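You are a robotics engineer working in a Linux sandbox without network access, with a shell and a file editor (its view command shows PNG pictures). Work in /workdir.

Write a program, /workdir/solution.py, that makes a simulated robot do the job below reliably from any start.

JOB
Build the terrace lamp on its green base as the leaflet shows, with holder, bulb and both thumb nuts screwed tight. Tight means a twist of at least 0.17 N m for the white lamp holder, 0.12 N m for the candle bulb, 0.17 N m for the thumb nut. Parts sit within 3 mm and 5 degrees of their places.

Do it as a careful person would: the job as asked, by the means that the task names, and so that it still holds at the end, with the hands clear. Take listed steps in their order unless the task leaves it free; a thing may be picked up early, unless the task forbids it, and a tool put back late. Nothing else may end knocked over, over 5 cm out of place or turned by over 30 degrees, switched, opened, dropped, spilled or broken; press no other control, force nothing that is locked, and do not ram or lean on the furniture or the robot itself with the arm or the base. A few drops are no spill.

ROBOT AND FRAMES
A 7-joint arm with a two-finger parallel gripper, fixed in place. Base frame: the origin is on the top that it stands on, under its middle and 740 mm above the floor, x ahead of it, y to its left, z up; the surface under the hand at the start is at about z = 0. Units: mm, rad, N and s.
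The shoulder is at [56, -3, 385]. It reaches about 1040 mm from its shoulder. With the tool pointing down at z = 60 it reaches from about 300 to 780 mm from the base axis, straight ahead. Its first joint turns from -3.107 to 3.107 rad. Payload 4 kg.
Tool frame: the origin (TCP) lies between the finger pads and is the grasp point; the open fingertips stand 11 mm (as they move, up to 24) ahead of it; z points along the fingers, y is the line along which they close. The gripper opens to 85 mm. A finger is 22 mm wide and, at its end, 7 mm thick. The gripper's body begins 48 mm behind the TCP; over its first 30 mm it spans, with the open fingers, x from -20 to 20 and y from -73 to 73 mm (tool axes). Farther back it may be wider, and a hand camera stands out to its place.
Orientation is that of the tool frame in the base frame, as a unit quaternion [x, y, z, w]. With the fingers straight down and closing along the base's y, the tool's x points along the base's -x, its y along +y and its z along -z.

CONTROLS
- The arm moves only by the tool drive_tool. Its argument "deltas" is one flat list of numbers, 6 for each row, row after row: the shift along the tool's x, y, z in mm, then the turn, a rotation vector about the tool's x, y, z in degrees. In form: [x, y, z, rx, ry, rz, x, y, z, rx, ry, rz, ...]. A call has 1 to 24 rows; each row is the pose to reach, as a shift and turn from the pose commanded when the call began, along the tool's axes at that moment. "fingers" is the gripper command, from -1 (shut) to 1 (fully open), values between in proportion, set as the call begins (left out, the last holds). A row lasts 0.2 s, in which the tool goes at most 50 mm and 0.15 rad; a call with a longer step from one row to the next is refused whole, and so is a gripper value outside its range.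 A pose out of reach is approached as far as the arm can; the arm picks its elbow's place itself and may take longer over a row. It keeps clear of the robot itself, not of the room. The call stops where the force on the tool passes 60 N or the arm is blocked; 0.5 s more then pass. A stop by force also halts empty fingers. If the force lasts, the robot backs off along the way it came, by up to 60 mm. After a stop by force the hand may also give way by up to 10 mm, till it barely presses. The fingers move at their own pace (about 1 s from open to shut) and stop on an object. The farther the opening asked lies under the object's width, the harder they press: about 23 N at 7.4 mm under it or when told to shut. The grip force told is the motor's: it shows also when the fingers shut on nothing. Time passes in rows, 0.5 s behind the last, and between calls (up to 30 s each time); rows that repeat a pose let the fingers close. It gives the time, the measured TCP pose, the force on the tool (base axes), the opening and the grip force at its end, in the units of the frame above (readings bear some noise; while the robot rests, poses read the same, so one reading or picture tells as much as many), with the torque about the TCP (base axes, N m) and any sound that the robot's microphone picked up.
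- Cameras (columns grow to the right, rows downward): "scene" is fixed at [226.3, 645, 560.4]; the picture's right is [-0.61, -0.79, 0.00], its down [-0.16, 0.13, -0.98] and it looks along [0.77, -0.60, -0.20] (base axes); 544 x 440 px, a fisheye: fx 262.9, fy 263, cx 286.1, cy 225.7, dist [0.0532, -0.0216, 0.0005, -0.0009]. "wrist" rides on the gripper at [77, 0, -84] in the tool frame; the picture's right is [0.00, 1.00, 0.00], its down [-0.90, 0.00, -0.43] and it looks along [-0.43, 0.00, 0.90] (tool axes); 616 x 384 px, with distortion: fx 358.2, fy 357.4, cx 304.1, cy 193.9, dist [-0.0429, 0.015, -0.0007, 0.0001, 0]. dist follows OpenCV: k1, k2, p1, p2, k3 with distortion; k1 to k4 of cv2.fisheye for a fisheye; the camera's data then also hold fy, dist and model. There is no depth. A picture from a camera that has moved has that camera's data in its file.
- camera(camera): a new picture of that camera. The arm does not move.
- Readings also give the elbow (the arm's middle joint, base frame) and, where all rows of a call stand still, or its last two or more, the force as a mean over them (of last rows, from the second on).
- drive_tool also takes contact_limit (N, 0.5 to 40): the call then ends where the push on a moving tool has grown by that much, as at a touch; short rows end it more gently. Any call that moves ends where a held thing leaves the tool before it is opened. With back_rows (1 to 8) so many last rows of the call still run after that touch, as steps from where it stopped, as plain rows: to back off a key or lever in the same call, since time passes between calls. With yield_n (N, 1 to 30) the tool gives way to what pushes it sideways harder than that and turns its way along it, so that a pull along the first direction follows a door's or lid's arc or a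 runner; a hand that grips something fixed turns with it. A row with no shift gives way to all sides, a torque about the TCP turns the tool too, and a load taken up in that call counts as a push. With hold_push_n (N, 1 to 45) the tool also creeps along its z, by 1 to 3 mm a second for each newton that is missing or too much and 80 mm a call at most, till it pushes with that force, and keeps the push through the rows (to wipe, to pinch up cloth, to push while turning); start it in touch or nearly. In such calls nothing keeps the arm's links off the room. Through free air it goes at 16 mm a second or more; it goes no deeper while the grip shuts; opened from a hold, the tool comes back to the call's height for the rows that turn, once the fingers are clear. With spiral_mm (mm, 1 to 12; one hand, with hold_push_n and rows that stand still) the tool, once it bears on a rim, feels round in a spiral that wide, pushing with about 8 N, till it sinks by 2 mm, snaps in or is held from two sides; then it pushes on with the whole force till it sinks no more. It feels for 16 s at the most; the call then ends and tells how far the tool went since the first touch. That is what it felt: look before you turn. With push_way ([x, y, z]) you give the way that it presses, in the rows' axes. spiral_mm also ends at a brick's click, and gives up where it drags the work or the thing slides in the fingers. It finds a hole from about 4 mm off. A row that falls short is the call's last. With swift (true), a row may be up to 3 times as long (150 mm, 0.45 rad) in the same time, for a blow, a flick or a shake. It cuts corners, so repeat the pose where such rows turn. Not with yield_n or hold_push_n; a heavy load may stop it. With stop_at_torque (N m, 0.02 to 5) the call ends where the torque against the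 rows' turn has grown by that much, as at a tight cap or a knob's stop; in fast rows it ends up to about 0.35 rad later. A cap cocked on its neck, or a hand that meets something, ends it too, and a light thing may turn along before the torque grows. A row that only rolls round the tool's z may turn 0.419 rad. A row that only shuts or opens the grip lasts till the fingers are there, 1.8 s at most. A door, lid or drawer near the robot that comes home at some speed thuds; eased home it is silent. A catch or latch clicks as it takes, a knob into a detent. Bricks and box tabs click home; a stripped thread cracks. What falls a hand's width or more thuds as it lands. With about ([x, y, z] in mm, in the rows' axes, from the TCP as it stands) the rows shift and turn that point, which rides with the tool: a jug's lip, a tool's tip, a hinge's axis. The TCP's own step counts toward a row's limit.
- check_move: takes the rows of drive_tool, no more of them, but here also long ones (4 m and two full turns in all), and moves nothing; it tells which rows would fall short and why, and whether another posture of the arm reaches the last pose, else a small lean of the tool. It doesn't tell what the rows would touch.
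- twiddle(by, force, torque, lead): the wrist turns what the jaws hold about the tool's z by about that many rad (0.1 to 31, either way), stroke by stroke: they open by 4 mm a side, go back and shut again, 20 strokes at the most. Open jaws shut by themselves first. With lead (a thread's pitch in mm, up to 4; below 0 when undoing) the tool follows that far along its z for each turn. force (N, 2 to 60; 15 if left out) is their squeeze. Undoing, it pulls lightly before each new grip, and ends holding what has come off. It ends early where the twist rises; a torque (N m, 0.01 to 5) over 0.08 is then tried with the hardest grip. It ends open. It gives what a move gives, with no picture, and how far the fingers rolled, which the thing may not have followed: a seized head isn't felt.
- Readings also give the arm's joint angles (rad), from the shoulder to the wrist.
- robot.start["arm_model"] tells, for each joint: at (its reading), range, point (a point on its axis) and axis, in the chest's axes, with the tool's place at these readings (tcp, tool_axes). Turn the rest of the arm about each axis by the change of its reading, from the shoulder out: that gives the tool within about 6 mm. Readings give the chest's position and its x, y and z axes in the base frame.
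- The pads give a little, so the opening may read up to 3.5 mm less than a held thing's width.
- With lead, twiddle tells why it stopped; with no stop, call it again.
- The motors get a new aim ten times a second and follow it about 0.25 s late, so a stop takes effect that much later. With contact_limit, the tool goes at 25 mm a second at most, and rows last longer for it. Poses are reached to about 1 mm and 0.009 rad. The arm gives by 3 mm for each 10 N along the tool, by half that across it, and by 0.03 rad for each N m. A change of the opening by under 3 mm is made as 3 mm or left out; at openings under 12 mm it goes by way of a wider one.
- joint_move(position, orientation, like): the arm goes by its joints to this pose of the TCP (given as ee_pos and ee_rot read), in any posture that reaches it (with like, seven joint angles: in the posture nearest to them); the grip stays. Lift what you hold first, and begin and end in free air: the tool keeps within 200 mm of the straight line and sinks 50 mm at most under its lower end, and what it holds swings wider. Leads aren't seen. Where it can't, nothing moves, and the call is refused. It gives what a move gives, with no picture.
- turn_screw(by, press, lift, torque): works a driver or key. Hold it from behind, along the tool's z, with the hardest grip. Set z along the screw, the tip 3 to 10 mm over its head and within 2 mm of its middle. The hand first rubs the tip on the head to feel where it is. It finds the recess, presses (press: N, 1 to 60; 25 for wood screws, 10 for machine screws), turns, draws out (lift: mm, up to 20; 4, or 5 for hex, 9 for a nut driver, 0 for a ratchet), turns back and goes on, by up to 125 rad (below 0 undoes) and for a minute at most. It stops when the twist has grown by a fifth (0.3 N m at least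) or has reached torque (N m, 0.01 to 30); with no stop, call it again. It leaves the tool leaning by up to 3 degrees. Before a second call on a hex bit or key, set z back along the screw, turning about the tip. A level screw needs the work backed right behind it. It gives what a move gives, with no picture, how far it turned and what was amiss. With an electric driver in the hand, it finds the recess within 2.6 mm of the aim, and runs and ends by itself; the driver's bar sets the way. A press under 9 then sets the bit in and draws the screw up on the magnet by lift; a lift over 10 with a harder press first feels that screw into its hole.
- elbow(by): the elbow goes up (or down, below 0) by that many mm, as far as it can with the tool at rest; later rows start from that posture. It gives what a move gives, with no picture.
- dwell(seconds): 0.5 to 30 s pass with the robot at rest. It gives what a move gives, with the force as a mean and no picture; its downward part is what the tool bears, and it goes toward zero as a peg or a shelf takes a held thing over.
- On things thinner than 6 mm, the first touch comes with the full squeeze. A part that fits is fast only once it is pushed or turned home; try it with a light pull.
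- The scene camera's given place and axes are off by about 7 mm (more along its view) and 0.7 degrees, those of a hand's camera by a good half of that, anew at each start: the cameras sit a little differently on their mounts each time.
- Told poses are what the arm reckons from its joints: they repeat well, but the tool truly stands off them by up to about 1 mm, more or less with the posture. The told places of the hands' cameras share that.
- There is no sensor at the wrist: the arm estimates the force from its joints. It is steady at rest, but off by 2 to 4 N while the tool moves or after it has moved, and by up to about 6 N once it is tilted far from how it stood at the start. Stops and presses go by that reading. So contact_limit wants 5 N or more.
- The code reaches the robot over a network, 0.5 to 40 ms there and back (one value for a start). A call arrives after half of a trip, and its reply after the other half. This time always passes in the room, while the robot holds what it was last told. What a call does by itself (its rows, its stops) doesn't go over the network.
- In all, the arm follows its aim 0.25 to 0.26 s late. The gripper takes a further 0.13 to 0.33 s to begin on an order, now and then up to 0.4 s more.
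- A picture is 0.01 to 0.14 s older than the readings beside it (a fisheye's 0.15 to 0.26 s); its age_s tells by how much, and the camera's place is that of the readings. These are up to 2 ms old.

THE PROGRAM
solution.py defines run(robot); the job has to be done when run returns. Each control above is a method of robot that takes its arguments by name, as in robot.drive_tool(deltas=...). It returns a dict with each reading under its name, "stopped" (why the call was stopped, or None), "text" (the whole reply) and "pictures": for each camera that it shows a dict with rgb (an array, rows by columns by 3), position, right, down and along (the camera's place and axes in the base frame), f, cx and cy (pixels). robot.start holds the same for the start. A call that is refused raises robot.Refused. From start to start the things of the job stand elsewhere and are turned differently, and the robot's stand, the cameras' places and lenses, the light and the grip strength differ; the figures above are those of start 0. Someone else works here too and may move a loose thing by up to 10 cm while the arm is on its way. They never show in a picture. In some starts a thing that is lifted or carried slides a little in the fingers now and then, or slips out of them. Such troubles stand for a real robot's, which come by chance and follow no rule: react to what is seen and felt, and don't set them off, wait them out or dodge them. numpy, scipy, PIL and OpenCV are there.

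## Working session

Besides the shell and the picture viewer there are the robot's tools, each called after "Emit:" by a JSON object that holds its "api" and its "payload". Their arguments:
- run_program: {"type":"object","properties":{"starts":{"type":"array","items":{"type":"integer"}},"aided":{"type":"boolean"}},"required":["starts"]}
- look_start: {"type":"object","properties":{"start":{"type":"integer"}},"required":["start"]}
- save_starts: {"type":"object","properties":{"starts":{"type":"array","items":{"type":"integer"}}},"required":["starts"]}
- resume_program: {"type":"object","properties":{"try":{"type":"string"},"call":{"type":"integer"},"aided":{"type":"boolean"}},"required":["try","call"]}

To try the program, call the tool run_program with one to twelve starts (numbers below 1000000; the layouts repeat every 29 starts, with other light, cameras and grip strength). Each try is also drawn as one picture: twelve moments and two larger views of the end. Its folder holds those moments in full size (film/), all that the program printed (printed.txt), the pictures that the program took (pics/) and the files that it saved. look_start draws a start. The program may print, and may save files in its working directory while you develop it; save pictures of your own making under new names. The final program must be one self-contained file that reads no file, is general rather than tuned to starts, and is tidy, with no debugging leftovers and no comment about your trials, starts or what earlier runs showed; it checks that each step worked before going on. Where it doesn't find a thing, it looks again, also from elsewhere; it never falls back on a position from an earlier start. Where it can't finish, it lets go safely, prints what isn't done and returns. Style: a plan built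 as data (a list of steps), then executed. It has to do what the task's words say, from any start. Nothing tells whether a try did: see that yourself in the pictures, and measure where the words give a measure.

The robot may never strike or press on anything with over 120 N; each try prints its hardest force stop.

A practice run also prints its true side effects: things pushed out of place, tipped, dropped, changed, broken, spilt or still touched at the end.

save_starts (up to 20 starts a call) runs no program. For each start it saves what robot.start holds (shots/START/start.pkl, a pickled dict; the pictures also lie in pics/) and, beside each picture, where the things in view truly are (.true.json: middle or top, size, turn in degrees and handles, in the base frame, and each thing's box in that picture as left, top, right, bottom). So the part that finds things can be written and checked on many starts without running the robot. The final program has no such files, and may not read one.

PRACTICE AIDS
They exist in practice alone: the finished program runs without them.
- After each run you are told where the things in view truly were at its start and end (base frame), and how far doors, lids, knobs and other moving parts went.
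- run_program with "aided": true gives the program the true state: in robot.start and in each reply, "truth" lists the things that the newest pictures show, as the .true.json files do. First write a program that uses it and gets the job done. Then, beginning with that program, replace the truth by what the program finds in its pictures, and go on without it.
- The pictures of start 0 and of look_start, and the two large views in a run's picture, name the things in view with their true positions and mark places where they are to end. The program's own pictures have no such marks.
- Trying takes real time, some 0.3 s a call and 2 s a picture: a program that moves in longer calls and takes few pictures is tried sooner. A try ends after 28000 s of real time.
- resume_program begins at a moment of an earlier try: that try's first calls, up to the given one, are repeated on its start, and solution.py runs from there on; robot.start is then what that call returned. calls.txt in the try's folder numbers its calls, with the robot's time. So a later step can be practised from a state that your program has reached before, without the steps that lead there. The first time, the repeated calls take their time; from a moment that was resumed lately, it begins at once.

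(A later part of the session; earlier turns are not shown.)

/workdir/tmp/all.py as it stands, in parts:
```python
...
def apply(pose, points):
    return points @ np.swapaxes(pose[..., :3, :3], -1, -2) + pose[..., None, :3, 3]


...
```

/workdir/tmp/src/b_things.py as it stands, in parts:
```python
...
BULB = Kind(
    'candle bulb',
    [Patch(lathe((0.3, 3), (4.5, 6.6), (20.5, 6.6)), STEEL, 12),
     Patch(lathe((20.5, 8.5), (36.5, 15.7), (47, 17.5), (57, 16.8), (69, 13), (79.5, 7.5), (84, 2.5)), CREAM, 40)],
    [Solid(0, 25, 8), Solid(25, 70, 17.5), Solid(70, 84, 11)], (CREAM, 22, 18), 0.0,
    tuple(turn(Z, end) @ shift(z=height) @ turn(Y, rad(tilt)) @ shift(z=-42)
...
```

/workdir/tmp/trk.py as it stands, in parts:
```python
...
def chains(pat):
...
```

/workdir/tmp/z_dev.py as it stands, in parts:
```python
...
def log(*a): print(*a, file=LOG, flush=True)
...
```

```bash
cd /workdir && cat tmp/z_dev.py tmp/build.sh tmp/resume.sh tmp/ed.py tmp/sum.py; cat tmp/trk.py; ls runs | tail -5; ls runs/046 | head -20
```

```text
# ---- development hooks
import pickle, time, traceback
np.set_printoptions(precision=1, suppress=True, linewidth=200)
LOG = open('log.txt', 'w'); REC = []
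def log(*a): print(*a, file=LOG, flush=True)
def vec(p): return to_vector(p) * [1, 1, 1, 57.3, 57.3, 57.3]
def hook(cls, name, after=None, before=None):
    f = getattr(cls, name)
    def g(self, *a, **k):
        if before: before(self, *a, **k)
        r = f(self, *a, **k)
        if after: after(self, r, *a, **k)
        return r
    setattr(cls, name, g)
class Spy:
    def __init__(s, r): s.r = r; s.n = 0; s.start = r.start; s.Refused = r.Refused; s.last = r.start; s.truth = []; s.pic = 0
    def __getattr__(s, name):
        def g(**k):
            try: o = getattr(s.r, name)(**k)
            except s.r.Refused as e: log('   REFUSED', name, e); raise
            s.n += 1
            if name == 'camera': s.truth = o.get('truth', []); s.pic += 1
            else: s.last = o
            if o.get('stopped') or o.get('sound') or 'out of reach' in o['text']:
                log(f'   [{s.n}] {name} stop:', (o.get('stopped') or '')[:70], o.get('sound') or '', 'REACH' * ('out of reach' in o['text']), o.get('force'), o.get('fingers rolled', ''))
            return o
        return g
def tr(b, thing):
    T = [t for t in b.arm.robot.truth if t['name'] == thing.kind.name]
    c = apply(thing.pose, np.array([[0, 0, thing.kind.solids[-1].high / 2]]))[0]
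    if not T: return ''
    t = min(T, key=lambda t: np.linalg.norm(c - t['centre']))
    return f"err {c - t['centre']} tilt {t['tilt']}"
def things(b): return [(x.kind.name, x.pose) for x in b.scene.things if not x.lost]
def before_check(b): b.was = b.load.pose
def after_check(b, r):
    L = b.load; th = L.thing; tool = b.arm.pose
    log(f'   load p{b.arm.robot.pic} c{b.arm.robot.n} w{b.arm.opening}', vec(L.pose @ inv(b.was))[3:], (L.pose - b.was)[:3, 3], 'at', vec(inv(b.base.pose) @ th.pose)[:3], round(np.degrees(slant(th.pose)), 1), tr(b, th))
    REC.append(dict(tag='load', kind=th.kind.name, pic=b.arm.robot.pic, tool=tool, opening=b.arm.opening, pose=th.pose, nominal=tool @ b.was, base=b.base.pose, things=things(b), truth=b.arm.robot.truth))
hook(Builder, 'check_load', after_check, before_check)
def before_reach(b, thing, hold, grip):
    t = thing.pose @ hold; q = b.kinematics.inverse(t)[0]
    log('  reach', thing.kind.name, t[:3, 3], 'lean', round(np.degrees(np.arcsin(t[2, 0]))), 'q', q, f'c{b.arm.robot.n}')
hook(Builder, 'reach', lambda b, r, thing, *a: log('   reached', tr(b, thing)), before_reach)
_fit = fit
def fit(sights, guess, spread, *a, **k):
    p = _fit(sights, guess, spread, *a, **k)
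    if spread[2] == 4:
        b = B[0]; v = sights[0].view
        log(f'   inspect p{b.arm.robot.pic}', vec(inv(guess) @ p)[:5], score(sights, p)[0].round(2), round(sights[0].share(p), 2), [(t['centre'], t['tilt']) for t in b.arm.robot.truth if np.linalg.norm(t['centre'] - guess[:3, 3]) < 70 and KN[t['name']].patches is sights[0].patches])
        REC.append(dict(tag='inspect', kind=[n for n in KN if KN[n].patches is sights[0].patches][0], pic=b.arm.robot.pic, tool=v.tool, opening=v.opening, pose=p, nominal=guess, base=b.base.pose, things=things(b), truth=b.arm.robot.truth))
    return p
KN = {k.name: k for k in (STAND, WALL, BASE, LEAFLET, BLOCK, BATTEN, HOLDER, BULB, GASKET, LAMP_GLASS, GUARD, NUT)}
B = []
hook(Builder, '__init__', lambda b, *a: B.append(b))
PN = {n: v for n, v in globals().items() if isinstance(v, Part)}
def save_state(b, text):
    if b.base is None or b.load: return
    c = b.arm.camera; T = b.scene.things
    pickle.dump(dict(text=text, things=[(t.kind.name, t.pose, t.loose, t.lost) for t in T], camera=dict(vars(c)), kin=dict(vars(b.kinematics)), front=b.front, surveyed=b.surveyed_base,
                     mounted={n: T.index(b.mounted[p]) for n, p in PN.items() if p in b.mounted}), open(f'state_{b.arm.robot.n}.pkl', 'wb'))
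def restore(S):
    def arm_init(a, robot):
        a.robot = robot; a.kinematics = Kinematics.__new__(Kinematics); vars(a.kinematics).update(S['kin'])
        if len(a.kinematics.limits) == 7: a.kinematics.limits = a.kinematics.limits.T + [[0.05], [-0.05]]
        a.camera = Camera.__new__(Camera); vars(a.camera).update(S['camera']); a.note(robot.dwell(seconds=0.5))
    def after(b, *a):
        T = b.scene.things; T[:] = [Thing(KN[n], *r) for n, *r in S['things']]
        b.base, b.front, b.surveyed_base = T[1], S['front'], S['surveyed']; b.mounted = {PN[n]: T[i] for n, i in S['mounted'].items()}
        pickle.dump(dict(things=[(x.kind.name, x.pose) for x in T], told=b.arm.camera.told_mount, mount=b.arm.camera.mount), open('scene.pkl', 'wb'))
    Arm.__init__ = arm_init; hook(Builder, '__init__', after)
    del PLAN[:[t for t, *_ in PLAN].index(S['text'])]
def wrapstep(text, action):
    def g(b, *a):
        log(f'== {text} c{b.arm.robot.n} t{b.arm.robot.last["t"]} cpu{time.process_time():.0f}')
        save_state(b, text)
        try: action(b, *a)
        except Trouble as e: log('   TROUBLE', str(e)[:90], f'c{b.arm.robot.n} p{b.arm.robot.pic}', [f.name for f in traceback.extract_tb(e.__traceback__) if f.name != 'g'][-4:]); raise
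        if action.__name__ == 'survey':
            pickle.dump(dict(things=[(x.kind.name, x.pose) for x in b.scene.things], told=b.arm.camera.told_mount, mount=b.arm.camera.mount), open('scene.pkl', 'wb'))
            log('   base', b.base.pose[:2, 3], [x.kind.name.split()[-1] + '?' * x.lost for x in b.scene.things if x.kind.blob])
    return g
PLAN[:] = [(t, wrapstep(t, a), *p) for t, a, *p in PLAN]
_run = run
def run(robot):
    try: _run(Spy(robot))
    finally: pickle.dump(REC, open('rec.pkl', 'wb'))
hook(Builder, 'seek', lambda b, r, t: log('   found', t.kind.name, t.pose[:3, 3], tr(b, t), f'p{b.arm.robot.pic}'))
hook(Builder, 'centre', lambda b, r, t: log('   CENTRED', r))
#!/bin/sh
cd /workdir; cat tmp/src/*.py $@ > solution.py; python -m pyflakes solution.py 2>/dev/null; python -c "import ast;ast.parse(open('solution.py').read())"; wc -l solution.py
#!/bin/sh
# resume.sh RUN CALL [extra files]
cd /workdir; r=$1; c=$2; shift; shift
python - <<F > tmp/z_state.py
import base64; print("import base64; restore(pickle.loads(base64.b64decode(%r)))" % base64.b64encode(open('runs/$r/state_$c.pkl','rb').read()))
F
tmp/build.sh tmp/z_dev.py tmp/z_state.py $@
def sub(p,*pairs):
    p='/workdir/tmp/'+(p if p.startswith('z_') else 'src/'+p); s=open(p).read()
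    for a,b in pairs:
        assert s.count(a)==1,(p,a,s.count(a)); s=s.replace(a,b)
    open(p,'w').write(s)
def between(p,a,b,new):
    p='/workdir/tmp/'+(p if p.startswith('z_') else 'src/'+p); s=open(p).read()
    i=s.index(a); j=s.index(b,i+1) if b else len(s); open(p,'w').write(s[:i]+new+s[j:])
"""sum.py RUN : the unusual lines of the logs"""
import sys,glob,re
for d in sorted(glob.glob('/workdir/runs/'+sys.argv[1]+'*')):
    print('##',d.split('/')[-1]); step=''
    for l in open(d+'/log.txt'):
        l=l.rstrip(); odd=False
        if l.startswith('=='): step=l; continue
        if re.search('TROUBLE|REFUSED|REACH|found|CENTRED|thud|crack|\\?',l): odd=True
        elif 'stop:' in l and not re.search('changed by as much|rose to the torque',l): odd=True
        elif l.startswith('   load'):
            m=re.search(r'\] ([\d.]+) err \[(.*)\] tilt (\d+)',l)
            if m:
                e=[float(x) for x in m[2].split()]; odd=max(map(abs,e))>1.9 or abs(float(m[1])-int(m[3]))>1.9
        if odd:
            if step: print(step[:70]); step=''
            print(re.sub(' +',' ',l)[:int(sys.argv[2]) if len(sys.argv)>2 else 175])
from rec import *
import collections
def chains(pat):
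    out=[]
    for d in sorted(sum([glob.glob('/workdir/runs/'+p+'*') for p in pat],[])):
        if not os.path.exists(d+'/rec.pkl'): continue
        last=None
        for r in records(d):
            if r['tag']!='load' or (d.endswith('044_start17') and 'bulb' in r['kind']): continue
            if last is None or last['kind']!=r['kind'] or r['pic']-last['pic']>1: out.append([])
            out[-1].append(r); last=r
    return out
def evaluate(C,fn,show=0):
    S=collections.defaultdict(list)
    for c in C:
        inh=inv(c[0]['tool'])@c[0]['nominal']; kind=KINDS[c[0]['kind']]; E=[]; first=inh
        for r in c:
            if 'sight' not in r:
                v=r.view(); v.tool=r['tool']; sc,me=r.scene(); r['sight']=sc.sight(v,me,True)
            p=fn(r['sight'],r['tool']@inh,r['tool']@first); inh=inv(r['tool'])@p; r['new']=p
            cen=apply(p,np.array([[0,0,kind.solids[-1].high/2]]))[0]; T=[t for t in r['truth'] if t['name']==kind.name]
            if not T: continue
            t=min(T,key=lambda t:np.linalg.norm(cen-t['centre'])); e=cen-t['centre']; r['e']=e; r['te']=np.degrees(slant(p))-t['tilt']
            if np.linalg.norm(e)>30: continue
            S[kind.name].append((np.linalg.norm(e),abs(r['te']))); E.append((r['pic'],np.linalg.norm(e),np.degrees(slant(p)),t['tilt']))
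        if show and any(e[1]>2.6 or abs(e[2]-e[3])>1.9 for e in E): print(c[0]['run'],kind.name[-6:],' '.join(f'p{a}:{b:.1f}/{x:.0f}v{y}' for a,b,x,y in E[:9]))
    for k,v in S.items(): v=np.array(v); print(f'{k[-6:]:7} n{len(v)} pos {v[:,0].mean():.2f} >2.6:{(v[:,0]>2.6).sum()} tilt {v[:,1].mean():.2f} >1.9:{(v[:,1]>1.9).sum()}',end=' | ')
    print()
def make(spread,margin=0.06,tops=3,grain=0.7,tilt=4,rad_mm=4.5):
    def tr(sight,pose,first):
        tool=sight.view.tool; axes=moved_to(tool@turn(X,np.pi/2),apply(tool,np.array([[0,0,fingertip(sight.view.opening)-8]]))[0])
        steps=np.arange(-4,5)*rad_mm/4; sh=np.array([(x,y) for x in steps for y in steps if np.hypot(x,y)<=rad_mm+.1])@axes[:3,:2].T
        found=[]
        pv=moved_to(pose,axes[:3,3])
        for a,b in product(rad([-tilt,0,tilt]),repeat=2):
            p=pv@turn(X,a)@turn(Y,b)@inv(pv)@pose; s=score([sight],p,sh,grain); found.append((s.max(),shift(*sh[s.argmax()])@p))
        found.sort(key=lambda x:-x[0])
        def ft(g,sp):
            cam=inv(sight.view.pose); f=lambda n: axes@from_vector(n)@inv(axes)@g
            return f(align([sight],lambda n:[cam@f(n)],sp,(4,3,2,2)))
        P=[ft(pose,[.5,.5,.2,.005,.005,.005])]+[ft(p,spread) for _,p in found[:tops]]
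        sc=np.array([score([sight],p,grain=0.5)[0] for p in P]); sc[0]+=margin
        return P[sc.argmax()]
    return tr
if __name__=='__main__':
    C=chains(['037','038','044']); print(len(C))
    evaluate(C,lambda s,p,f:track(s,p),1)
    t0=time.time(); evaluate(C,make([1.5,1.5,.4,.04,.04,.04]),1); print(time.time()-t0)
044_start22
044_start23
044_start24
045_start18
046_start16ls: cannot access 'runs/046': No such file or directory
```

```bash
cd /workdir && tmp/build.sh tmp/z_dev.py && python -c "import solution" && cat tmp/rec.py && cat tmp/plan.py
```

```text
1505 solution.py
"""rec.py RUN [filter-expr] [cols] : overlays of the recorded fits"""
from dev import *
from t8 import KINDS, load_scene
import pickle
def records(d):
    R=pickle.load(open(d+'/rec.pkl','rb')); S,_=load_scene(d)
    fs=sorted(glob.glob(d+'/pics/*wrist.png')); ps=[geo.load(f) for f in fs[:8]]
    cam=Camera(ps[0],np.eye(4)); cam.told_mount=S['told']; cam.mount=S['mount']
    for p in ps[1:]: cam.develop(p)
    class Rec(dict):
        def view(r): return View(cam,geo.load(fs[r['pic']]),r['opening'])
        def scene(r):
            sc=Scene(); sc.things=[Thing(KINDS[n],p) for n,p in r['things']]
            me=min([t for t in sc.things if t.kind.name==r['kind']],key=lambda t:apart(t.pose,r['pose'])); return sc,me
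    return [Rec(r,run=d.split('/')[-1]) for r in R]
def picture(r,pose=None,half=(150,110),k=1.5):
    v=r.view(); sc,me=r.scene(); base=[t for t in sc.things if t.kind is BASE][0]; pose=r['pose'] if pose is None else pose
    return draw(v,[(me.kind.patches,pose,sc.sight(v,me).mask),(BASE.patches,base.pose,sc.sight(v,base).mask)],middle_of(me.kind.patches,pose),half,k,f"{r['run'][4:]} p{r['pic']} {r['tag']}")
if __name__=='__main__':
    R=[r for d in sorted(glob.glob('/workdir/runs/'+sys.argv[1]+'*')) if os.path.exists(d+'/rec.pkl') and os.path.exists(d+'/scene.pkl') for r in records(d)]
    R=[r for r in R if eval(sys.argv[2] if len(sys.argv)>2 else '1',{},dict(r))]
    half=eval(sys.argv[4]) if len(sys.argv)>4 else (150,110)
    geo.sheet([picture(r,half=half,k=230/half[0]) for r in R[:16]],'/workdir/tmp/a.png',int(sys.argv[3]) if len(sys.argv)>3 else 4)
from dev import *
from t8 import load_scene
from lib1 import MODEL
kin=Kinematics(MODEL)
def scenes():
    D={}
    for d in sorted(glob.glob('/workdir/runs/*/scene.pkl')):
        d=os.path.dirname(d); S,sc=load_scene(d)
        if len(sc.things)==13: D[int(d.split('start')[1])%29]=d
    return dict(sorted(D.items()))
def lean(t): return round(np.degrees(np.arccos(-t[2,2]))*np.sign(t[2,0]+1e-9))
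if __name__=='__main__':
  for s,d in scenes().items():
    if len(sys.argv)>1 and str(s) not in sys.argv[1:]: continue
    S,sc=load_scene(d); P=Planner(kin,sc); base=sc.things[1]; out=[]; t0=time.time()
    for part in (THE_HOLDER,THE_BULB,THE_GASKET,THE_GLASS,THE_GUARD,FIRST_NUT,SECOND_NUT):
        th=[t for t in sc.things if t.loose and t.kind is part.kind][0]; place=base.pose@shift(part.x,0,part.release)
        under=[t for t in sc.things if t.kind in (HOLDER,BULB,GASKET,LAMP_GLASS) and not t.loose and not part.x]; h=P.hold_for(th,part.grip,place,under); n=part.kind.name.split()[-1][:3]
        if h is None:
            b=Builder.__new__(Builder); w=[t for t in sc.things if t.kind is WALL][0]; b.front=moved_to(w.pose,base.pose[:3,3])
            try:
                g,h1,stop=P.relay_for(th,part,b.spots(),place,under); n+=f' RELAY h{g.height}@{lean(th.pose@h1)}'; th.pose=stop; h=P.hold_for(th,part.grip,place,under)
            except Trouble: pass
        if h is None:
            H=SPINS@part.grip.holds()[0][:,None]
            out.append(f"{n} NONE take{np.isfinite(P.visit_cost(th.pose@H,part.grip,[th])).sum(1).tolist()} set{np.isfinite(P.visit_cost(place@H,part.grip,[th,*under])).sum(1).tolist()}")
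        else: out.append(f"{n} {lean(th.pose@h)}/{P.visit_cost((th.pose@h)[None],part.grip,[th])[0]:.1f}")
        th.pose=base.pose@shift(part.x,0,part.seat); th.loose=False
        if part.kind is NUT:
            try: h,arc=P.stroke_for(th,part.grip); out[-1]+=f' arc{np.degrees(arc):.0f}@{lean(h)}'
            except Trouble: out[-1]+=' NOARC'
    print(s,' | '.join(out),round(time.time()-t0),flush=True)
```

Emit:
{"api": "run_program", "payload": {"starts": [17,18,21,25,26,27,28], "aided": true}}

```text
start 17: the program ran to its end; ended at 428 s after 235 calls; force stops 0; side effects: none; picture: runs/047_start17/film.png
truly, at the start (base frame, mm): red gasket middle [310.0, 180.0, 15.0], turned -90.0 degrees; lamp glass middle [381.0, 1.0, 56.0], turned -172.0 degrees; brass guard middle [809.0, 123.0, 64.0], turned -71.0 degrees; white lamp holder middle [552.0, -46.0, 16.0], turned -1.0 degrees; candle bulb middle [481.0, 259.0, 17.0], turned -123.0 degrees; thumb nut middle [592.0, 253.0, 7.0], turned 171.0 degrees; thumb nut middle [453.0, -48.0, 7.0], turned -5.0 degrees; leaflet middle [559.0, 397.0, 133.0], turned -2.0 degrees
truly, at the end (base frame, mm): red gasket middle [310.0, 180.0, 15.0], turned -90.0 degrees; lamp glass middle [381.0, 1.0, 56.0], turned -172.0 degrees; brass guard middle [809.0, 123.0, 64.0], turned -71.0 degrees; white lamp holder middle [490.0, 120.0, 52.0], turned 21.0 degrees; candle bulb middle [559.0, 31.0, 18.0], turned -109.0 degrees; thumb nut middle [592.0, 253.0, 7.0], turned 171.0 degrees; thumb nut middle [453.0, -49.0, 7.0], turned -10.0 degrees; leaflet middle [559.0, 397.0, 133.0], turned -2.0 degrees
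Could not screw the bulb tight: the jaws are shut, and hold nothing.
Not done: screw the bulb tight; lay the gasket round the collar; stand the glass on the gasket; put the guard over the glass and the studs; set the first thumb nut on its stud; screw the first thumb nut tight; set the second thumb nut on its stud; screw the second thumb nut tight; take the hand away

start 18: the program ran to its end; ended at 708 s after 503 calls; force stops 0; side effects: none; picture: runs/047_start18/film.png
truly, at the start (base frame, mm): red gasket middle [690.0, 120.0, 15.0], turned 90.0 degrees; lamp glass middle [310.0, 46.0, 56.0], turned -144.0 degrees; brass guard middle [332.0, 305.0, 64.0], turned 83.0 degrees; white lamp holder middle [440.0, 309.0, 16.0], turned 176.0 degrees; candle bulb middle [724.0, 214.0, 18.0], turned 119.0 degrees; thumb nut middle [497.0, 353.0, 7.0], turned 99.0 degrees; thumb nut middle [509.0, 39.0, 7.0], turned 107.0 degrees
truly, at the end (base frame, mm): red gasket middle [690.0, 120.0, 15.0], turned 90.0 degrees; lamp glass middle [310.0, 46.0, 56.0], turned -144.0 degrees; brass guard middle [332.0, 305.0, 64.0], turned 83.0 degrees; white lamp holder middle [510.0, 180.0, 52.0], turned 155.0 degrees; candle bulb middle [722.0, 397.0, 17.0], turned 119.0 degrees; thumb nut middle [497.0, 353.0, 7.0], turned 99.0 degrees; thumb nut middle [509.0, 39.0, 7.0], turned 107.0 degrees
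Could not set the bulb in the holder: the candle bulb does not go down to its place.
Not done: set the bulb in the holder; screw the bulb tight; lay the gasket round the collar; stand the glass on the gasket; put the guard over the glass and the studs; set the first thumb nut on its stud; screw the first thumb nut tight; set the second thumb nut on its stud; screw the second thumb nut tight; take the hand away

start 21: the program ran to its end; ended at 1274 s after 746 calls; force stops 0; side effects: none; picture: runs/047_start21/film.png
truly, at the start (base frame, mm): red gasket middle [325.0, -580.0, 15.0], turned 45.0 degrees; lamp glass middle [-25.0, -261.0, 56.0], turned 14.0 degrees; brass guard middle [286.0, -215.0, 64.0], turned -28.0 degrees; white lamp holder middle [500.0, -446.0, 16.0], turned -125.0 degrees; candle bulb middle [549.0, -535.0, 18.0], turned -80.0 degrees; thumb nut middle [383.0, -472.0, 7.0], turned 143.0 degrees; thumb nut middle [80.0, -317.0, 7.0], turned 126.0 degrees
truly, at the end (base frame, mm): lamp glass middle [240.0, -410.0, 97.0], turned 59.0 degrees; brass guard middle [240.0, -409.0, 110.0], turned -45.0 degrees; white lamp holder middle [240.0, -410.0, 52.0], turned -132.0 degrees; candle bulb middle [240.0, -410.0, 92.0], turned -2.0 degrees; thumb nut middle [194.0, -363.0, 63.0], turned -109.0 degrees; thumb nut middle [287.0, -457.0, 57.0], turned 157.0 degrees
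Could not set the second thumb nut on its stud: the thumb nut is nowhere to be seen.
Not done: set the second thumb nut on its stud; screw the second thumb nut tight; take the hand away

start 25: the program ran to its end; ended at 431 s after 242 calls; force stops 0; side effects: none; picture: runs/047_start25/film.png
truly, at the start (base frame, mm): red gasket middle [360.0, 330.0, 15.0], turned -90.0 degrees; lamp glass middle [687.0, 371.0, 56.0], turned -170.0 degrees; brass guard middle [786.0, 223.0, 64.0], turned -99.0 degrees; white lamp holder middle [404.0, 191.0, 16.0], turned -71.0 degrees; candle bulb middle [286.0, 489.0, 18.0], turned 85.0 degrees; thumb nut middle [600.0, 382.0, 7.0], turned -122.0 degrees; thumb nut middle [576.0, 127.0, 7.0], turned -46.0 degrees
truly, at the end (base frame, mm): red gasket middle [360.0, 330.0, 15.0], turned -90.0 degrees; lamp glass middle [687.0, 371.0, 56.0], turned -170.0 degrees; brass guard middle [786.0, 223.0, 64.0], turned -99.0 degrees; white lamp holder middle [540.0, 270.0, 52.0], turned -66.0 degrees; candle bulb middle [442.0, 393.0, 18.0], turned 13.0 degrees; thumb nut middle [600.0, 382.0, 7.0], turned -122.0 degrees; thumb nut middle [576.0, 127.0, 7.0], turned -46.0 degrees; leaflet middle [570.0, 571.0, 133.0], turned 8.0 degrees
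Could not screw the bulb tight: the jaws are shut, and hold nothing.
Not done: screw the bulb tight; lay the gasket round the collar; stand the glass on the gasket; put the guard over the glass and the studs; set the first thumb nut on its stud; screw the first thumb nut tight; set the second thumb nut on its stud; screw the second thumb nut tight; take the hand away

start 26: the program ran to its end; ended at 421 s after 238 calls; force stops 0; side effects: none; picture: runs/047_start26/film.png
truly, at the start (base frame, mm): red gasket middle [488.0, -21.0, 15.0], turned -135.0 degrees; lamp glass middle [708.0, -190.0, 56.0], turned -15.0 degrees; brass guard middle [711.0, -459.0, 64.0], turned -175.0 degrees; white lamp holder middle [420.0, -239.0, 16.0], turned -14.0 degrees; candle bulb middle [408.0, 72.0, 18.0], turned -103.0 degrees; thumb nut middle [649.0, -113.0, 7.0], turned -151.0 degrees; thumb nut middle [710.0, -297.0, 7.0], turned 170.0 degrees
truly, at the end (base frame, mm): red gasket middle [488.0, -21.0, 15.0], turned -135.0 degrees; lamp glass middle [708.0, -190.0, 56.0], turned -15.0 degrees; brass guard middle [711.0, -459.0, 64.0], turned -175.0 degrees; white lamp holder middle [573.0, -191.0, 52.0], turned 9.0 degrees; candle bulb middle [540.0, -392.0, 18.0], turned 23.0 degrees; thumb nut middle [649.0, -113.0, 7.0], turned -151.0 degrees; thumb nut middle [710.0, -297.0, 7.0], turned 170.0 degrees; leaflet middle [808.0, -44.0, 133.0], turned -47.0 degrees
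Could not screw the bulb tight: the jaws are shut, and hold nothing.
Not done: screw the bulb tight; lay the gasket round the collar; stand the glass on the gasket; put the guard over the glass and the studs; set the first thumb nut on its stud; screw the first thumb nut tight; set the second thumb nut on its stud; screw the second thumb nut tight; take the hand away

start 27: the program ran to its end; ended at 1166 s after 763 calls; force stops 0; side effects: none; picture: runs/047_start27/film.png
truly, at the start (base frame, mm): red gasket middle [361.0, -544.0, 15.0], turned 45.0 degrees; lamp glass middle [231.0, -225.0, 56.0], turned 119.0 degrees; brass guard middle [8.0, -276.0, 64.0], turned 36.0 degrees; white lamp holder middle [494.0, -629.0, 16.0], turned -4.0 degrees; candle bulb middle [526.0, -383.0, 18.0], turned 93.0 degrees; thumb nut middle [317.0, -271.0, 7.0], turned 171.0 degrees; thumb nut middle [308.0, -163.0, 7.0], turned 128.0 degrees; leaflet middle [125.0, -578.0, 133.0], turned 138.0 degrees
truly, at the end (base frame, mm): red gasket middle [276.0, -374.0, 39.0], turned 8.0 degrees; lamp glass middle [275.0, -374.0, 97.0], turned 119.0 degrees; brass guard middle [276.0, -375.0, 110.0], turned 135.0 degrees; white lamp holder middle [276.0, -375.0, 52.0], turned -3.0 degrees; candle bulb middle [276.0, -375.0, 92.0], turned -91.0 degrees; thumb nut middle [322.0, -421.0, 57.0], turned 105.0 degrees; thumb nut middle [229.0, -328.0, 57.0], turned -55.0 degrees; leaflet middle [125.0, -578.0, 133.0], turned 138.0 degrees
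The lamp is built.

start 28: the program ran to its end; ended at 415 s after 235 calls; force stops 0; side effects: none; picture: runs/047_start28/film.png
truly, at the start (base frame, mm): red gasket middle [640.0, 170.0, 15.0], turned 90.0 degrees; lamp glass middle [280.0, 216.0, 56.0], turned -93.0 degrees; brass guard middle [153.0, 330.0, 64.0], turned 61.0 degrees; white lamp holder middle [395.0, 344.0, 16.0], turned -141.0 degrees; candle bulb middle [614.0, 360.0, 18.0], turned 72.0 degrees; thumb nut middle [443.0, 94.0, 7.0], turned -23.0 degrees; thumb nut middle [524.0, 355.0, 7.0], turned -12.0 degrees
truly, at the end (base frame, mm): red gasket middle [640.0, 170.0, 15.0], turned 90.0 degrees; lamp glass middle [280.0, 216.0, 56.0], turned -93.0 degrees; brass guard middle [153.0, 330.0, 64.0], turned 61.0 degrees; white lamp holder middle [460.0, 230.0, 52.0], turned -154.0 degrees; candle bulb middle [254.0, 453.0, 18.0], turned -127.0 degrees; thumb nut middle [443.0, 94.0, 7.0], turned -23.0 degrees; thumb nut middle [524.0, 355.0, 7.0], turned -12.0 degrees; leaflet middle [472.0, -77.0, 133.0], turned 173.0 degrees
Could not screw the bulb tight: the jaws are shut, and hold nothing.
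Not done: screw the bulb tight; lay the gasket round the collar; stand the glass on the gasket; put the guard over the glass and the studs; set the first thumb nut on its stud; screw the first thumb nut tight; set the second thumb nut on its stud; screw the second thumb nut tight; take the hand away
```

```bash
cd /workdir && sed -n '/set the bulb/,$p' runs/047_start25/log.txt | cut -c1-200 | head -40; cd tmp; python rec.py 047 "'bulb' in kind and pic<36" 4
```

```text
== set the bulb in the holder c83 t235.6 cpu32
  reach candle bulb [286.1 488.2  29.8] lean 37 q [ 1.   1.1  0.   2.1  0.5 -0.6 -0. ] c83
   reached err [ 1.5 13.  -1. ] tilt 102
   load p25 c98 w34.8 [-0. -0.  0.] [ 0.1 -0.1 -0.1] at [-249.   273.6   11. ] 82.1 err [ 1.6 13.1 -0.9] tilt 102
   load p26 c108 w34.8 [ 0.1 -0.  -0.1] [-0.2 -0.1 -0.2] at [ -0.2  -1.3 150.1] 0.3 err [  0.3  -0.3 -11.6] tilt 176
   load p27 c111 w34.8 [ 0.1 -0.  -0.1] [-0.1 -0.1 -0. ] at [  0.6   0.3 100.1] 0.2 err [  0.5  -0.4 -12.5] tilt 176
   load p28 c114 w34.8 [ 0. -0. -0.] [-0.1 -0.   0. ] at [ 0.2 -0.2 72.6] 0.3 err [  0.3   0.  -12.1] tilt 177
   load p29 c118 w34.8 [ 0.  0. -0.] [-0. -0.  0.] at [-0.8 -0.8 54.8] 0.6 err [ -0.4   0.3 -11.8] tilt 177
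   inspect p30 [ 0.  0.  0. -0.  0.] 0.0 0.0 []
   inspect p31 [-0.1 -0.1  0.9 -0.1  0.1] 0.46 1.0 []
   inspect p32 [-0.   0.   1.3 -0.1  0. ] 0.6 1.0 []
== screw the bulb tight c130 t304.2 cpu33
  reach candle bulb [540.6 269.8 112.4] lean 0 q [0.5 0.9 0.  1.5 0.  0.8 0. ] c130
   reached err [  98.4 -122.9   82.3] tilt 102
   [140] twiddle stop: the jaws are shut, and hold nothing   [-1.0, 0.6, 1.0] 0.0
   TROUBLE the jaws are shut, and hold nothing c142 p34 ['screw_from_above']
== screw the bulb tight c144 t323.3 cpu33
  reach candle bulb [540.4 270.1 112.4] lean 0 q [0.5 0.9 0.  1.5 0.  0.8 0. ] c144
   reached err [  98.5 -123.    82.3] tilt 102
   [154] twiddle stop: the jaws are shut, and hold nothing   [0.4, 0.5, 1.4] 0.0
   TROUBLE the jaws are shut, and hold nothing c156 p36 ['screw_from_above']
== screw the bulb tight c158 t338.4 cpu33
  reach candle bulb [540.5 270.  112.4] lean 0 q [0.5 0.9 0.  1.5 0.  0.8 0. ] c158
   reached err [  98.4 -123.    82.3] tilt 102
   [168] twiddle stop: the jaws are shut, and hold nothing   [-0.2, 0.5, 1.9] 0.0
   TROUBLE the jaws are shut, and hold nothing c170 p38 ['screw_from_above']
== screw the bulb tight c172 t353.9 cpu33
  reach candle bulb [540.4 270.  112.4] lean 0 q [0.5 0.9 0.  1.5 0.  0.8 0. ] c172
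   reached err [  98.7 -123.    82.3] tilt 102
   [182] twiddle stop: the jaws are shut, and hold nothing   [0.5, -0.6, 0.0] 0.0
   TROUBLE the jaws are shut, and hold nothing c184 p40 ['screw_from_above']
== screw the bulb tight c186 t369.3 cpu34
  reach candle bulb [540.7 270.  112.4] lean 0 q [0.5 0.9 0.  1.5 0.  0.8 0. ] c186
   reached err [  98.6 -122.9   82.3] tilt 102
   [196] twiddle stop: the jaws are shut, and hold nothing   [0.6, 0.2, 3.4] 0.0
   TROUBLE the jaws are shut, and hold nothing c198 p42 ['screw_from_above']
== screw the bulb tight c200 t384.7 cpu34
  reach candle bulb [540.6 270.1 112.4] lean 0 q [0.5 0.9 0.  1.5 0.  0.8 0. ] c200
   reached err [  98.5 -122.9   82.3] tilt 102
   [210] twiddle stop: the jaws are shut, and hold nothing   [-0.8, -0.5, 0.8] 0.0
```

View /workdir/tmp/a.png

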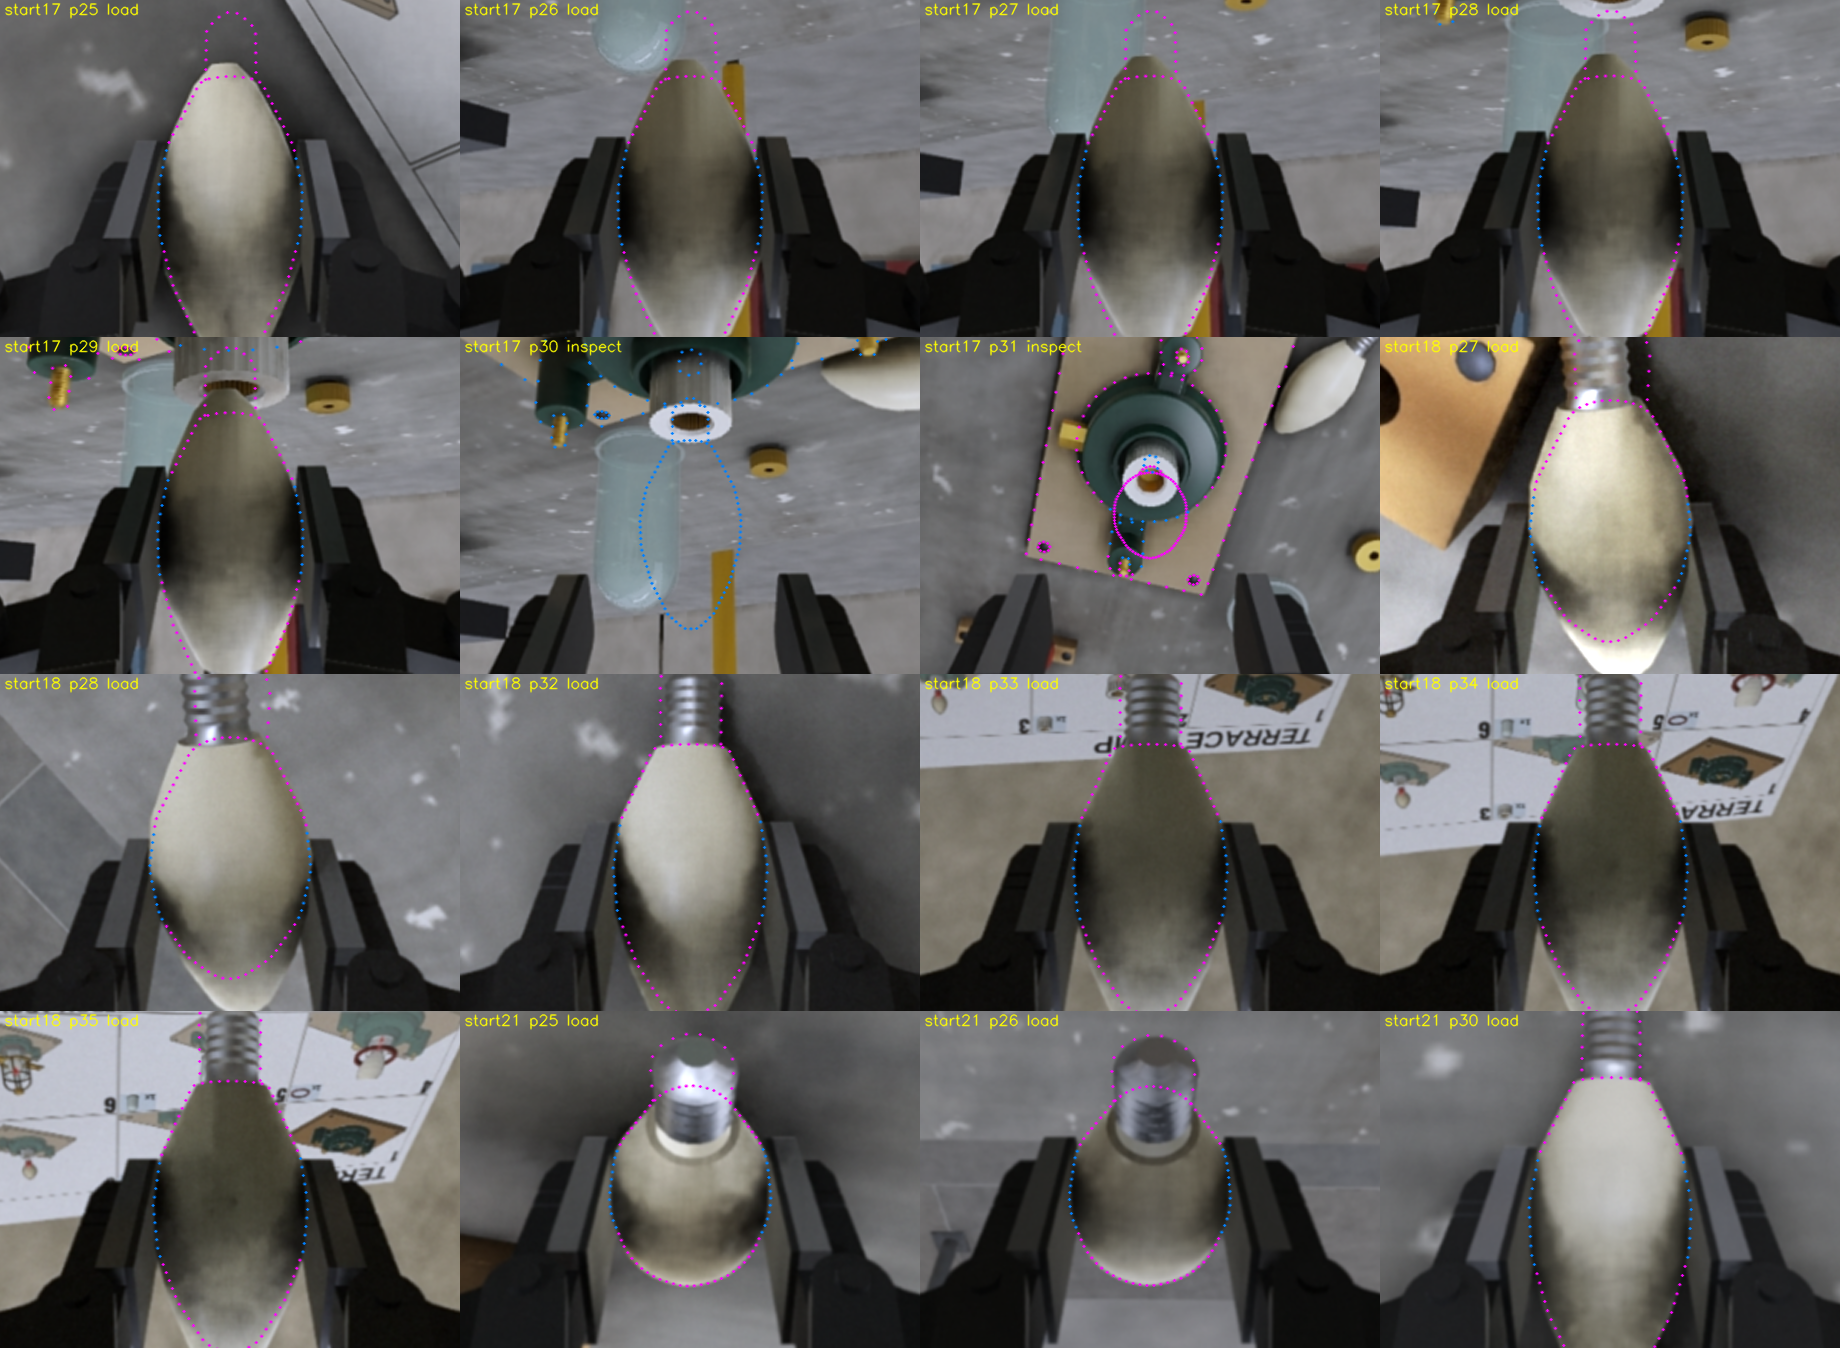

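```bash
cd /workdir && ls runs/047_start21 runs/047_start21/pics | head -30; sed -n '/set the second/,$p' runs/047_start21/log.txt | cut -c1-170 | head -22; cd tmp; python - <<'F'
from rec import *
import collections
S=collections.defaultdict(list)
for d in sorted(glob.glob('/workdir/runs/04[47]*')):
    for l in open(d+'/log.txt'):
        if l.startswith('=='): step=' '.join(l.split()[1:5])
        if 'inspect' in l:
            a=l.split('] ')[1].split(); S[step].append(f'{float(a[0])*100:.0f}')
for k,v in S.items(): print(k,' '.join(v))
F
python rec.py 047_start21 "'nut' in kind and tag=='inspect'" 4
```

```text
runs/047_start21:
calls.txt
film
film.png
log.txt
pics
printed.txt
rec.pkl
scene.pkl
solution.py
state_147.pkl
state_166.pkl
state_200.pkl
state_235.pkl
state_272.pkl
state_306.pkl
state_34.pkl
state_472.pkl
state_510.pkl
state_550.pkl
state_589.pkl
state_628.pkl
state_66.pkl
state_667.pkl
state_706.pkl
state_82.pkl

runs/047_start21/pics:
000_scene.json
000_scene.png
== set the second thumb nut on its stud c472 t840.4 cpu39
  reach thumb nut [ 383.  -470.6   29. ] lean 25 q [-0.7  1.1  0.   1.4  0.7  0.8 -2.1] c472
   reached err [-0.3  0.   0. ] tilt 0
   load p77 c484 w24.7 [-0.  -0.1 -0. ] [ 0.3 -0.  -0. ] at [-145.3  -56.9    1.4] 0.5 err [-0.5  0.2  1.6] tilt 0
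   load p78 c495 w24.7 [-0.  0. -0.] [-0.  -0.   0.2] at [ 67.3   1.  150.9] 0.3 err [1.1 0.4 2. ] tilt 1
   load p79 c498 w24.7 [-0. -0. -0.] [-0.  0. -0.] at [65.3 -0.2 84.6] 0.1 err [1.  0.5 1.8] tilt 0
   load p80 c501 w24.7 [-0. -0. -0.] [ 0. -0. -0.] at [66.4  0.3 63.8] 0.1 err [0.9 0.8 1.9] tilt 0
   [503] drive_tool stop: stopped in row 10: the force on the tool changed by as much as was ask   [-0.3, -3.8, 0.5] 
   load p81 c505 w24.3 [-0. -0. -0.] [ 0.2 -0.   0.1] at [65.2  0.3 58.6] 0.2 err [ 1.  -0.   2.7] tilt 0
   [506] drive_tool stop: stopped in row 1: the force on the tool changed by as much as was aske   [0.2, -2.5, -0.2] 
   TROUBLE stopped in row 1: the force on the tool changed by as much as was asked; the commanded pos c506 p81 ['mount', 'lower', 'move', 'expect_no']
   [508] drive_tool stop: stopped in row 3: the held thing left the tool; the commanded pose is    [-0.7, -1.6, -1.9] 
== set the second thumb nut on its stud c510 t903.9 cpu41
   TROUBLE the thumb nut is nowhere to be seen c548 p93 ['mount', 'take', 'seek']
== set the second thumb nut on its stud c550 t969.3 cpu42
   TROUBLE the thumb nut is nowhere to be seen c587 p105 ['mount', 'take', 'seek']
== set the second thumb nut on its stud c589 t1029.6 cpu43
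   TROUBLE the thumb nut is nowhere to be seen c626 p117 ['mount', 'take', 'seek']
== set the second thumb nut on its stud c628 t1090.0 cpu43
   TROUBLE the thumb nut is nowhere to be seen c665 p129 ['mount', 'take', 'seek']
== set the second thumb nut on its stud c667 t1150.8 cpu44
   TROUBLE the thumb nut is nowhere to be seen c704 p141 ['mount', 'take', 'seek']
set the holder on 100 99 94 94 99 100 94 92 100 99 99 99 100 100 100
screw the holder tight 98 90 93 92 92 98 94 99 98 90 91 98 98 92 90
set the bulb in 81 70 72 0 85 73 0 63 65 0 46 60 39 51 0 86 38 52
screw the bulb tight 83 85 88 84 89 80 79
lay the gasket round 57 57 65 55 58 58 60
stand the glass on 83 83 86 81 83 85 78
put the guard over 68 65 73 55 72 68 66
set the first thumb 82 85 86 78 83 87 87
screw the first thumb 67 77 83 23 90 80 85 74 70
set the second thumb 80 86 83 74 81 80
screw the second thumb 28 90 46 90 79 77 87 76
```

View /workdir/tmp/a.png

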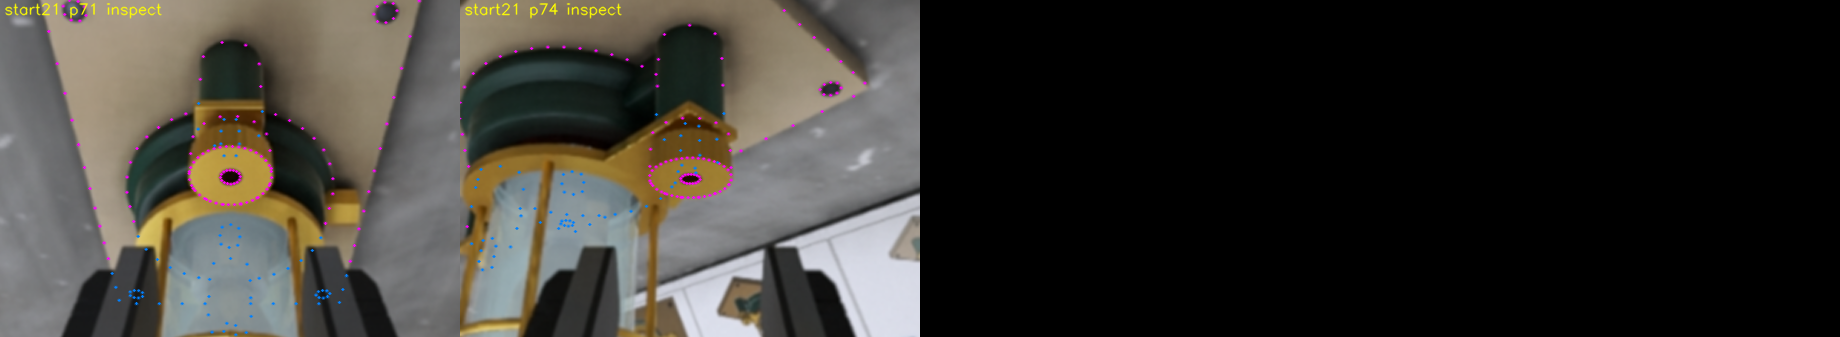

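```bash
cd /workdir/tmp; python - <<'F'
from trk import *
C=chains(['037','038','044','047'])
np.set_printoptions(precision=1,suppress=True,linewidth=220)
S=collections.defaultdict(list)
for c in C:
    k=KINDS[c[0]['kind']]
    def err(r,key):
        cen=apply(r[key],np.array([[0,0,k.solids[-1].high/2]]))[0]; T=[t for t in r['truth'] if t['name']==k.name]
        return min([cen-t['centre'] for t in T],key=np.linalg.norm) if T else np.full(3,np.nan)
    if len(c)<4 or k is BULB: continue
    S[k.name].append((c[0]['nominal'][2,3],err(c[0],'nominal')[2],err(c[-2],'pose')[2],err(c[-1],'pose')[2],c[-1]['pose'][2,3],c[0]['opening']))
for k,v in S.items():
    print(k); print(np.array(v).T)
F
```

```text
white lamp holder
[[ 1.   0.4  0.8  0.5 -0.4  0.3 -0.1  0.   0.8  1.2  1.   0.2  0.   0.5  0.5  1.2  0.4  0.3  0.5  0.6]
 [ 0.5 -0.1  0.3 -0.  -0.9 -0.2 -0.6 -0.5  0.3  0.7  0.5 -0.3 -0.5 -0.  -0.   0.7 -0.1 -0.2 -0.   0.1]
 [ 0.9  0.8  0.5  0.5 -0.3  0.5  0.2  0.   1.7  1.4  1.   0.6  0.8  1.2  0.6  1.3  0.5  0.6  1.3  1.1]
 [ 1.7  1.3  1.   1.4  0.7  1.6  0.4  1.5  1.9  2.1  1.6  1.9  1.4  1.3  1.6  2.2  1.2  1.1  2.2  1.5]
 [42.2 41.8 41.5 41.9 41.2 42.1 40.9 42.  42.4 42.6 42.1 42.4 41.9 41.8 42.1 42.7 41.7 41.6 42.7 42. ]
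 [29.2 29.6 29.6 29.2 29.7 29.9 29.3 29.6 29.4 29.3 29.5 29.6 29.9 29.9 29.3 29.6 29.2 29.2 30.  29.6]]
red gasket
[[ 11.9  12.3  11.8  12.1  12.8  12.1  12.2  12.1  11.9  12.3]
 [ -1.6  -1.2  -0.7  -0.4   0.3  -0.4  -1.3  -0.4  -0.6  -1.2]
 [ -0.7  -0.2  -0.5   1.2   1.5   0.9  -1.8   1.8   1.4   0.5]
 [ -0.5   0.1  -0.1   1.1   1.9   0.6  -1.5   1.2   1.9   1.5]
 [123.  122.6 121.4 122.6 123.4 123.1 123.  122.7 123.4 123. ]
 [  5.1   5.1   5.1   5.6   5.1   4.8   5.5   5.2   4.9   5.5]]
lamp glass
[[-0.1  0.8  0.4 -0.5  0.6 -0.3 -0.1  0.4]
 [-0.6  0.3 -0.1 -1.   0.1 -0.8 -0.6 -0.1]
 [-0.1 -0.4 -0.5 -1.4 -0.2  0.1 -0.6  0.7]
 [-0.6  0.1 -0.1 -0.9 -0.3 -0.7 -0.4  0.3]
 [40.9 41.6 41.4 40.6 41.2 40.8 41.1 41.8]
 [54.3 54.4 54.4 54.5 55.  54.8 54.7 55. ]]
brass guard
[[ 0.7 -0.6  1.1 -0.7  0.6  0.8  1.  -0.6]
 [ 0.2 -1.1  0.6 -1.2  0.1  0.3  0.5 -1.1]
 [ 0.2 -0.5  1.1  0.5  1.5  1.6  0.5 -0.3]
 [-0.1 -0.9  1.   0.4  1.4  1.   1.3 -0.4]
 [46.4 45.6 47.5 46.9 47.9 47.5 47.8 46.1]
 [23.5 23.6 23.7 23.2 23.8 23.5 23.6 23.8]]
thumb nut
[[-0.2 -0.   0.6  0.9  0.3 -0.3 -0.5 -0.5 -0.7  0.2  0.1 -0.3  0.3  1.4  0.5 -0.2]
 [-0.2 -0.   0.6  0.9  0.3 -0.3 -0.5 -0.5 -0.7  0.2  0.1 -0.3  0.3  1.4  0.5 -0.2]
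 [-0.3  1.1 -0.3  0.4  1.4  0.4 -0.1 -0.1  0.2  0.6  0.3  0.6  0.2  1.9  1.1  0.4]
 [ 0.5  0.9  1.4  0.2  1.4  0.8  1.1  0.9  0.6  1.8  1.5  1.3  1.1  2.7  1.5  1.2]
 [56.5 56.9 57.4 58.2 57.4 56.8 57.1 56.9 56.6 57.8 57.5 57.3 57.1 58.7 57.5 57.2]
 [23.2 24.8 24.8 23.2 23.  23.  24.8 24.4 25.  25.  24.4 24.9 24.7 24.7 23.  23. ]]
```

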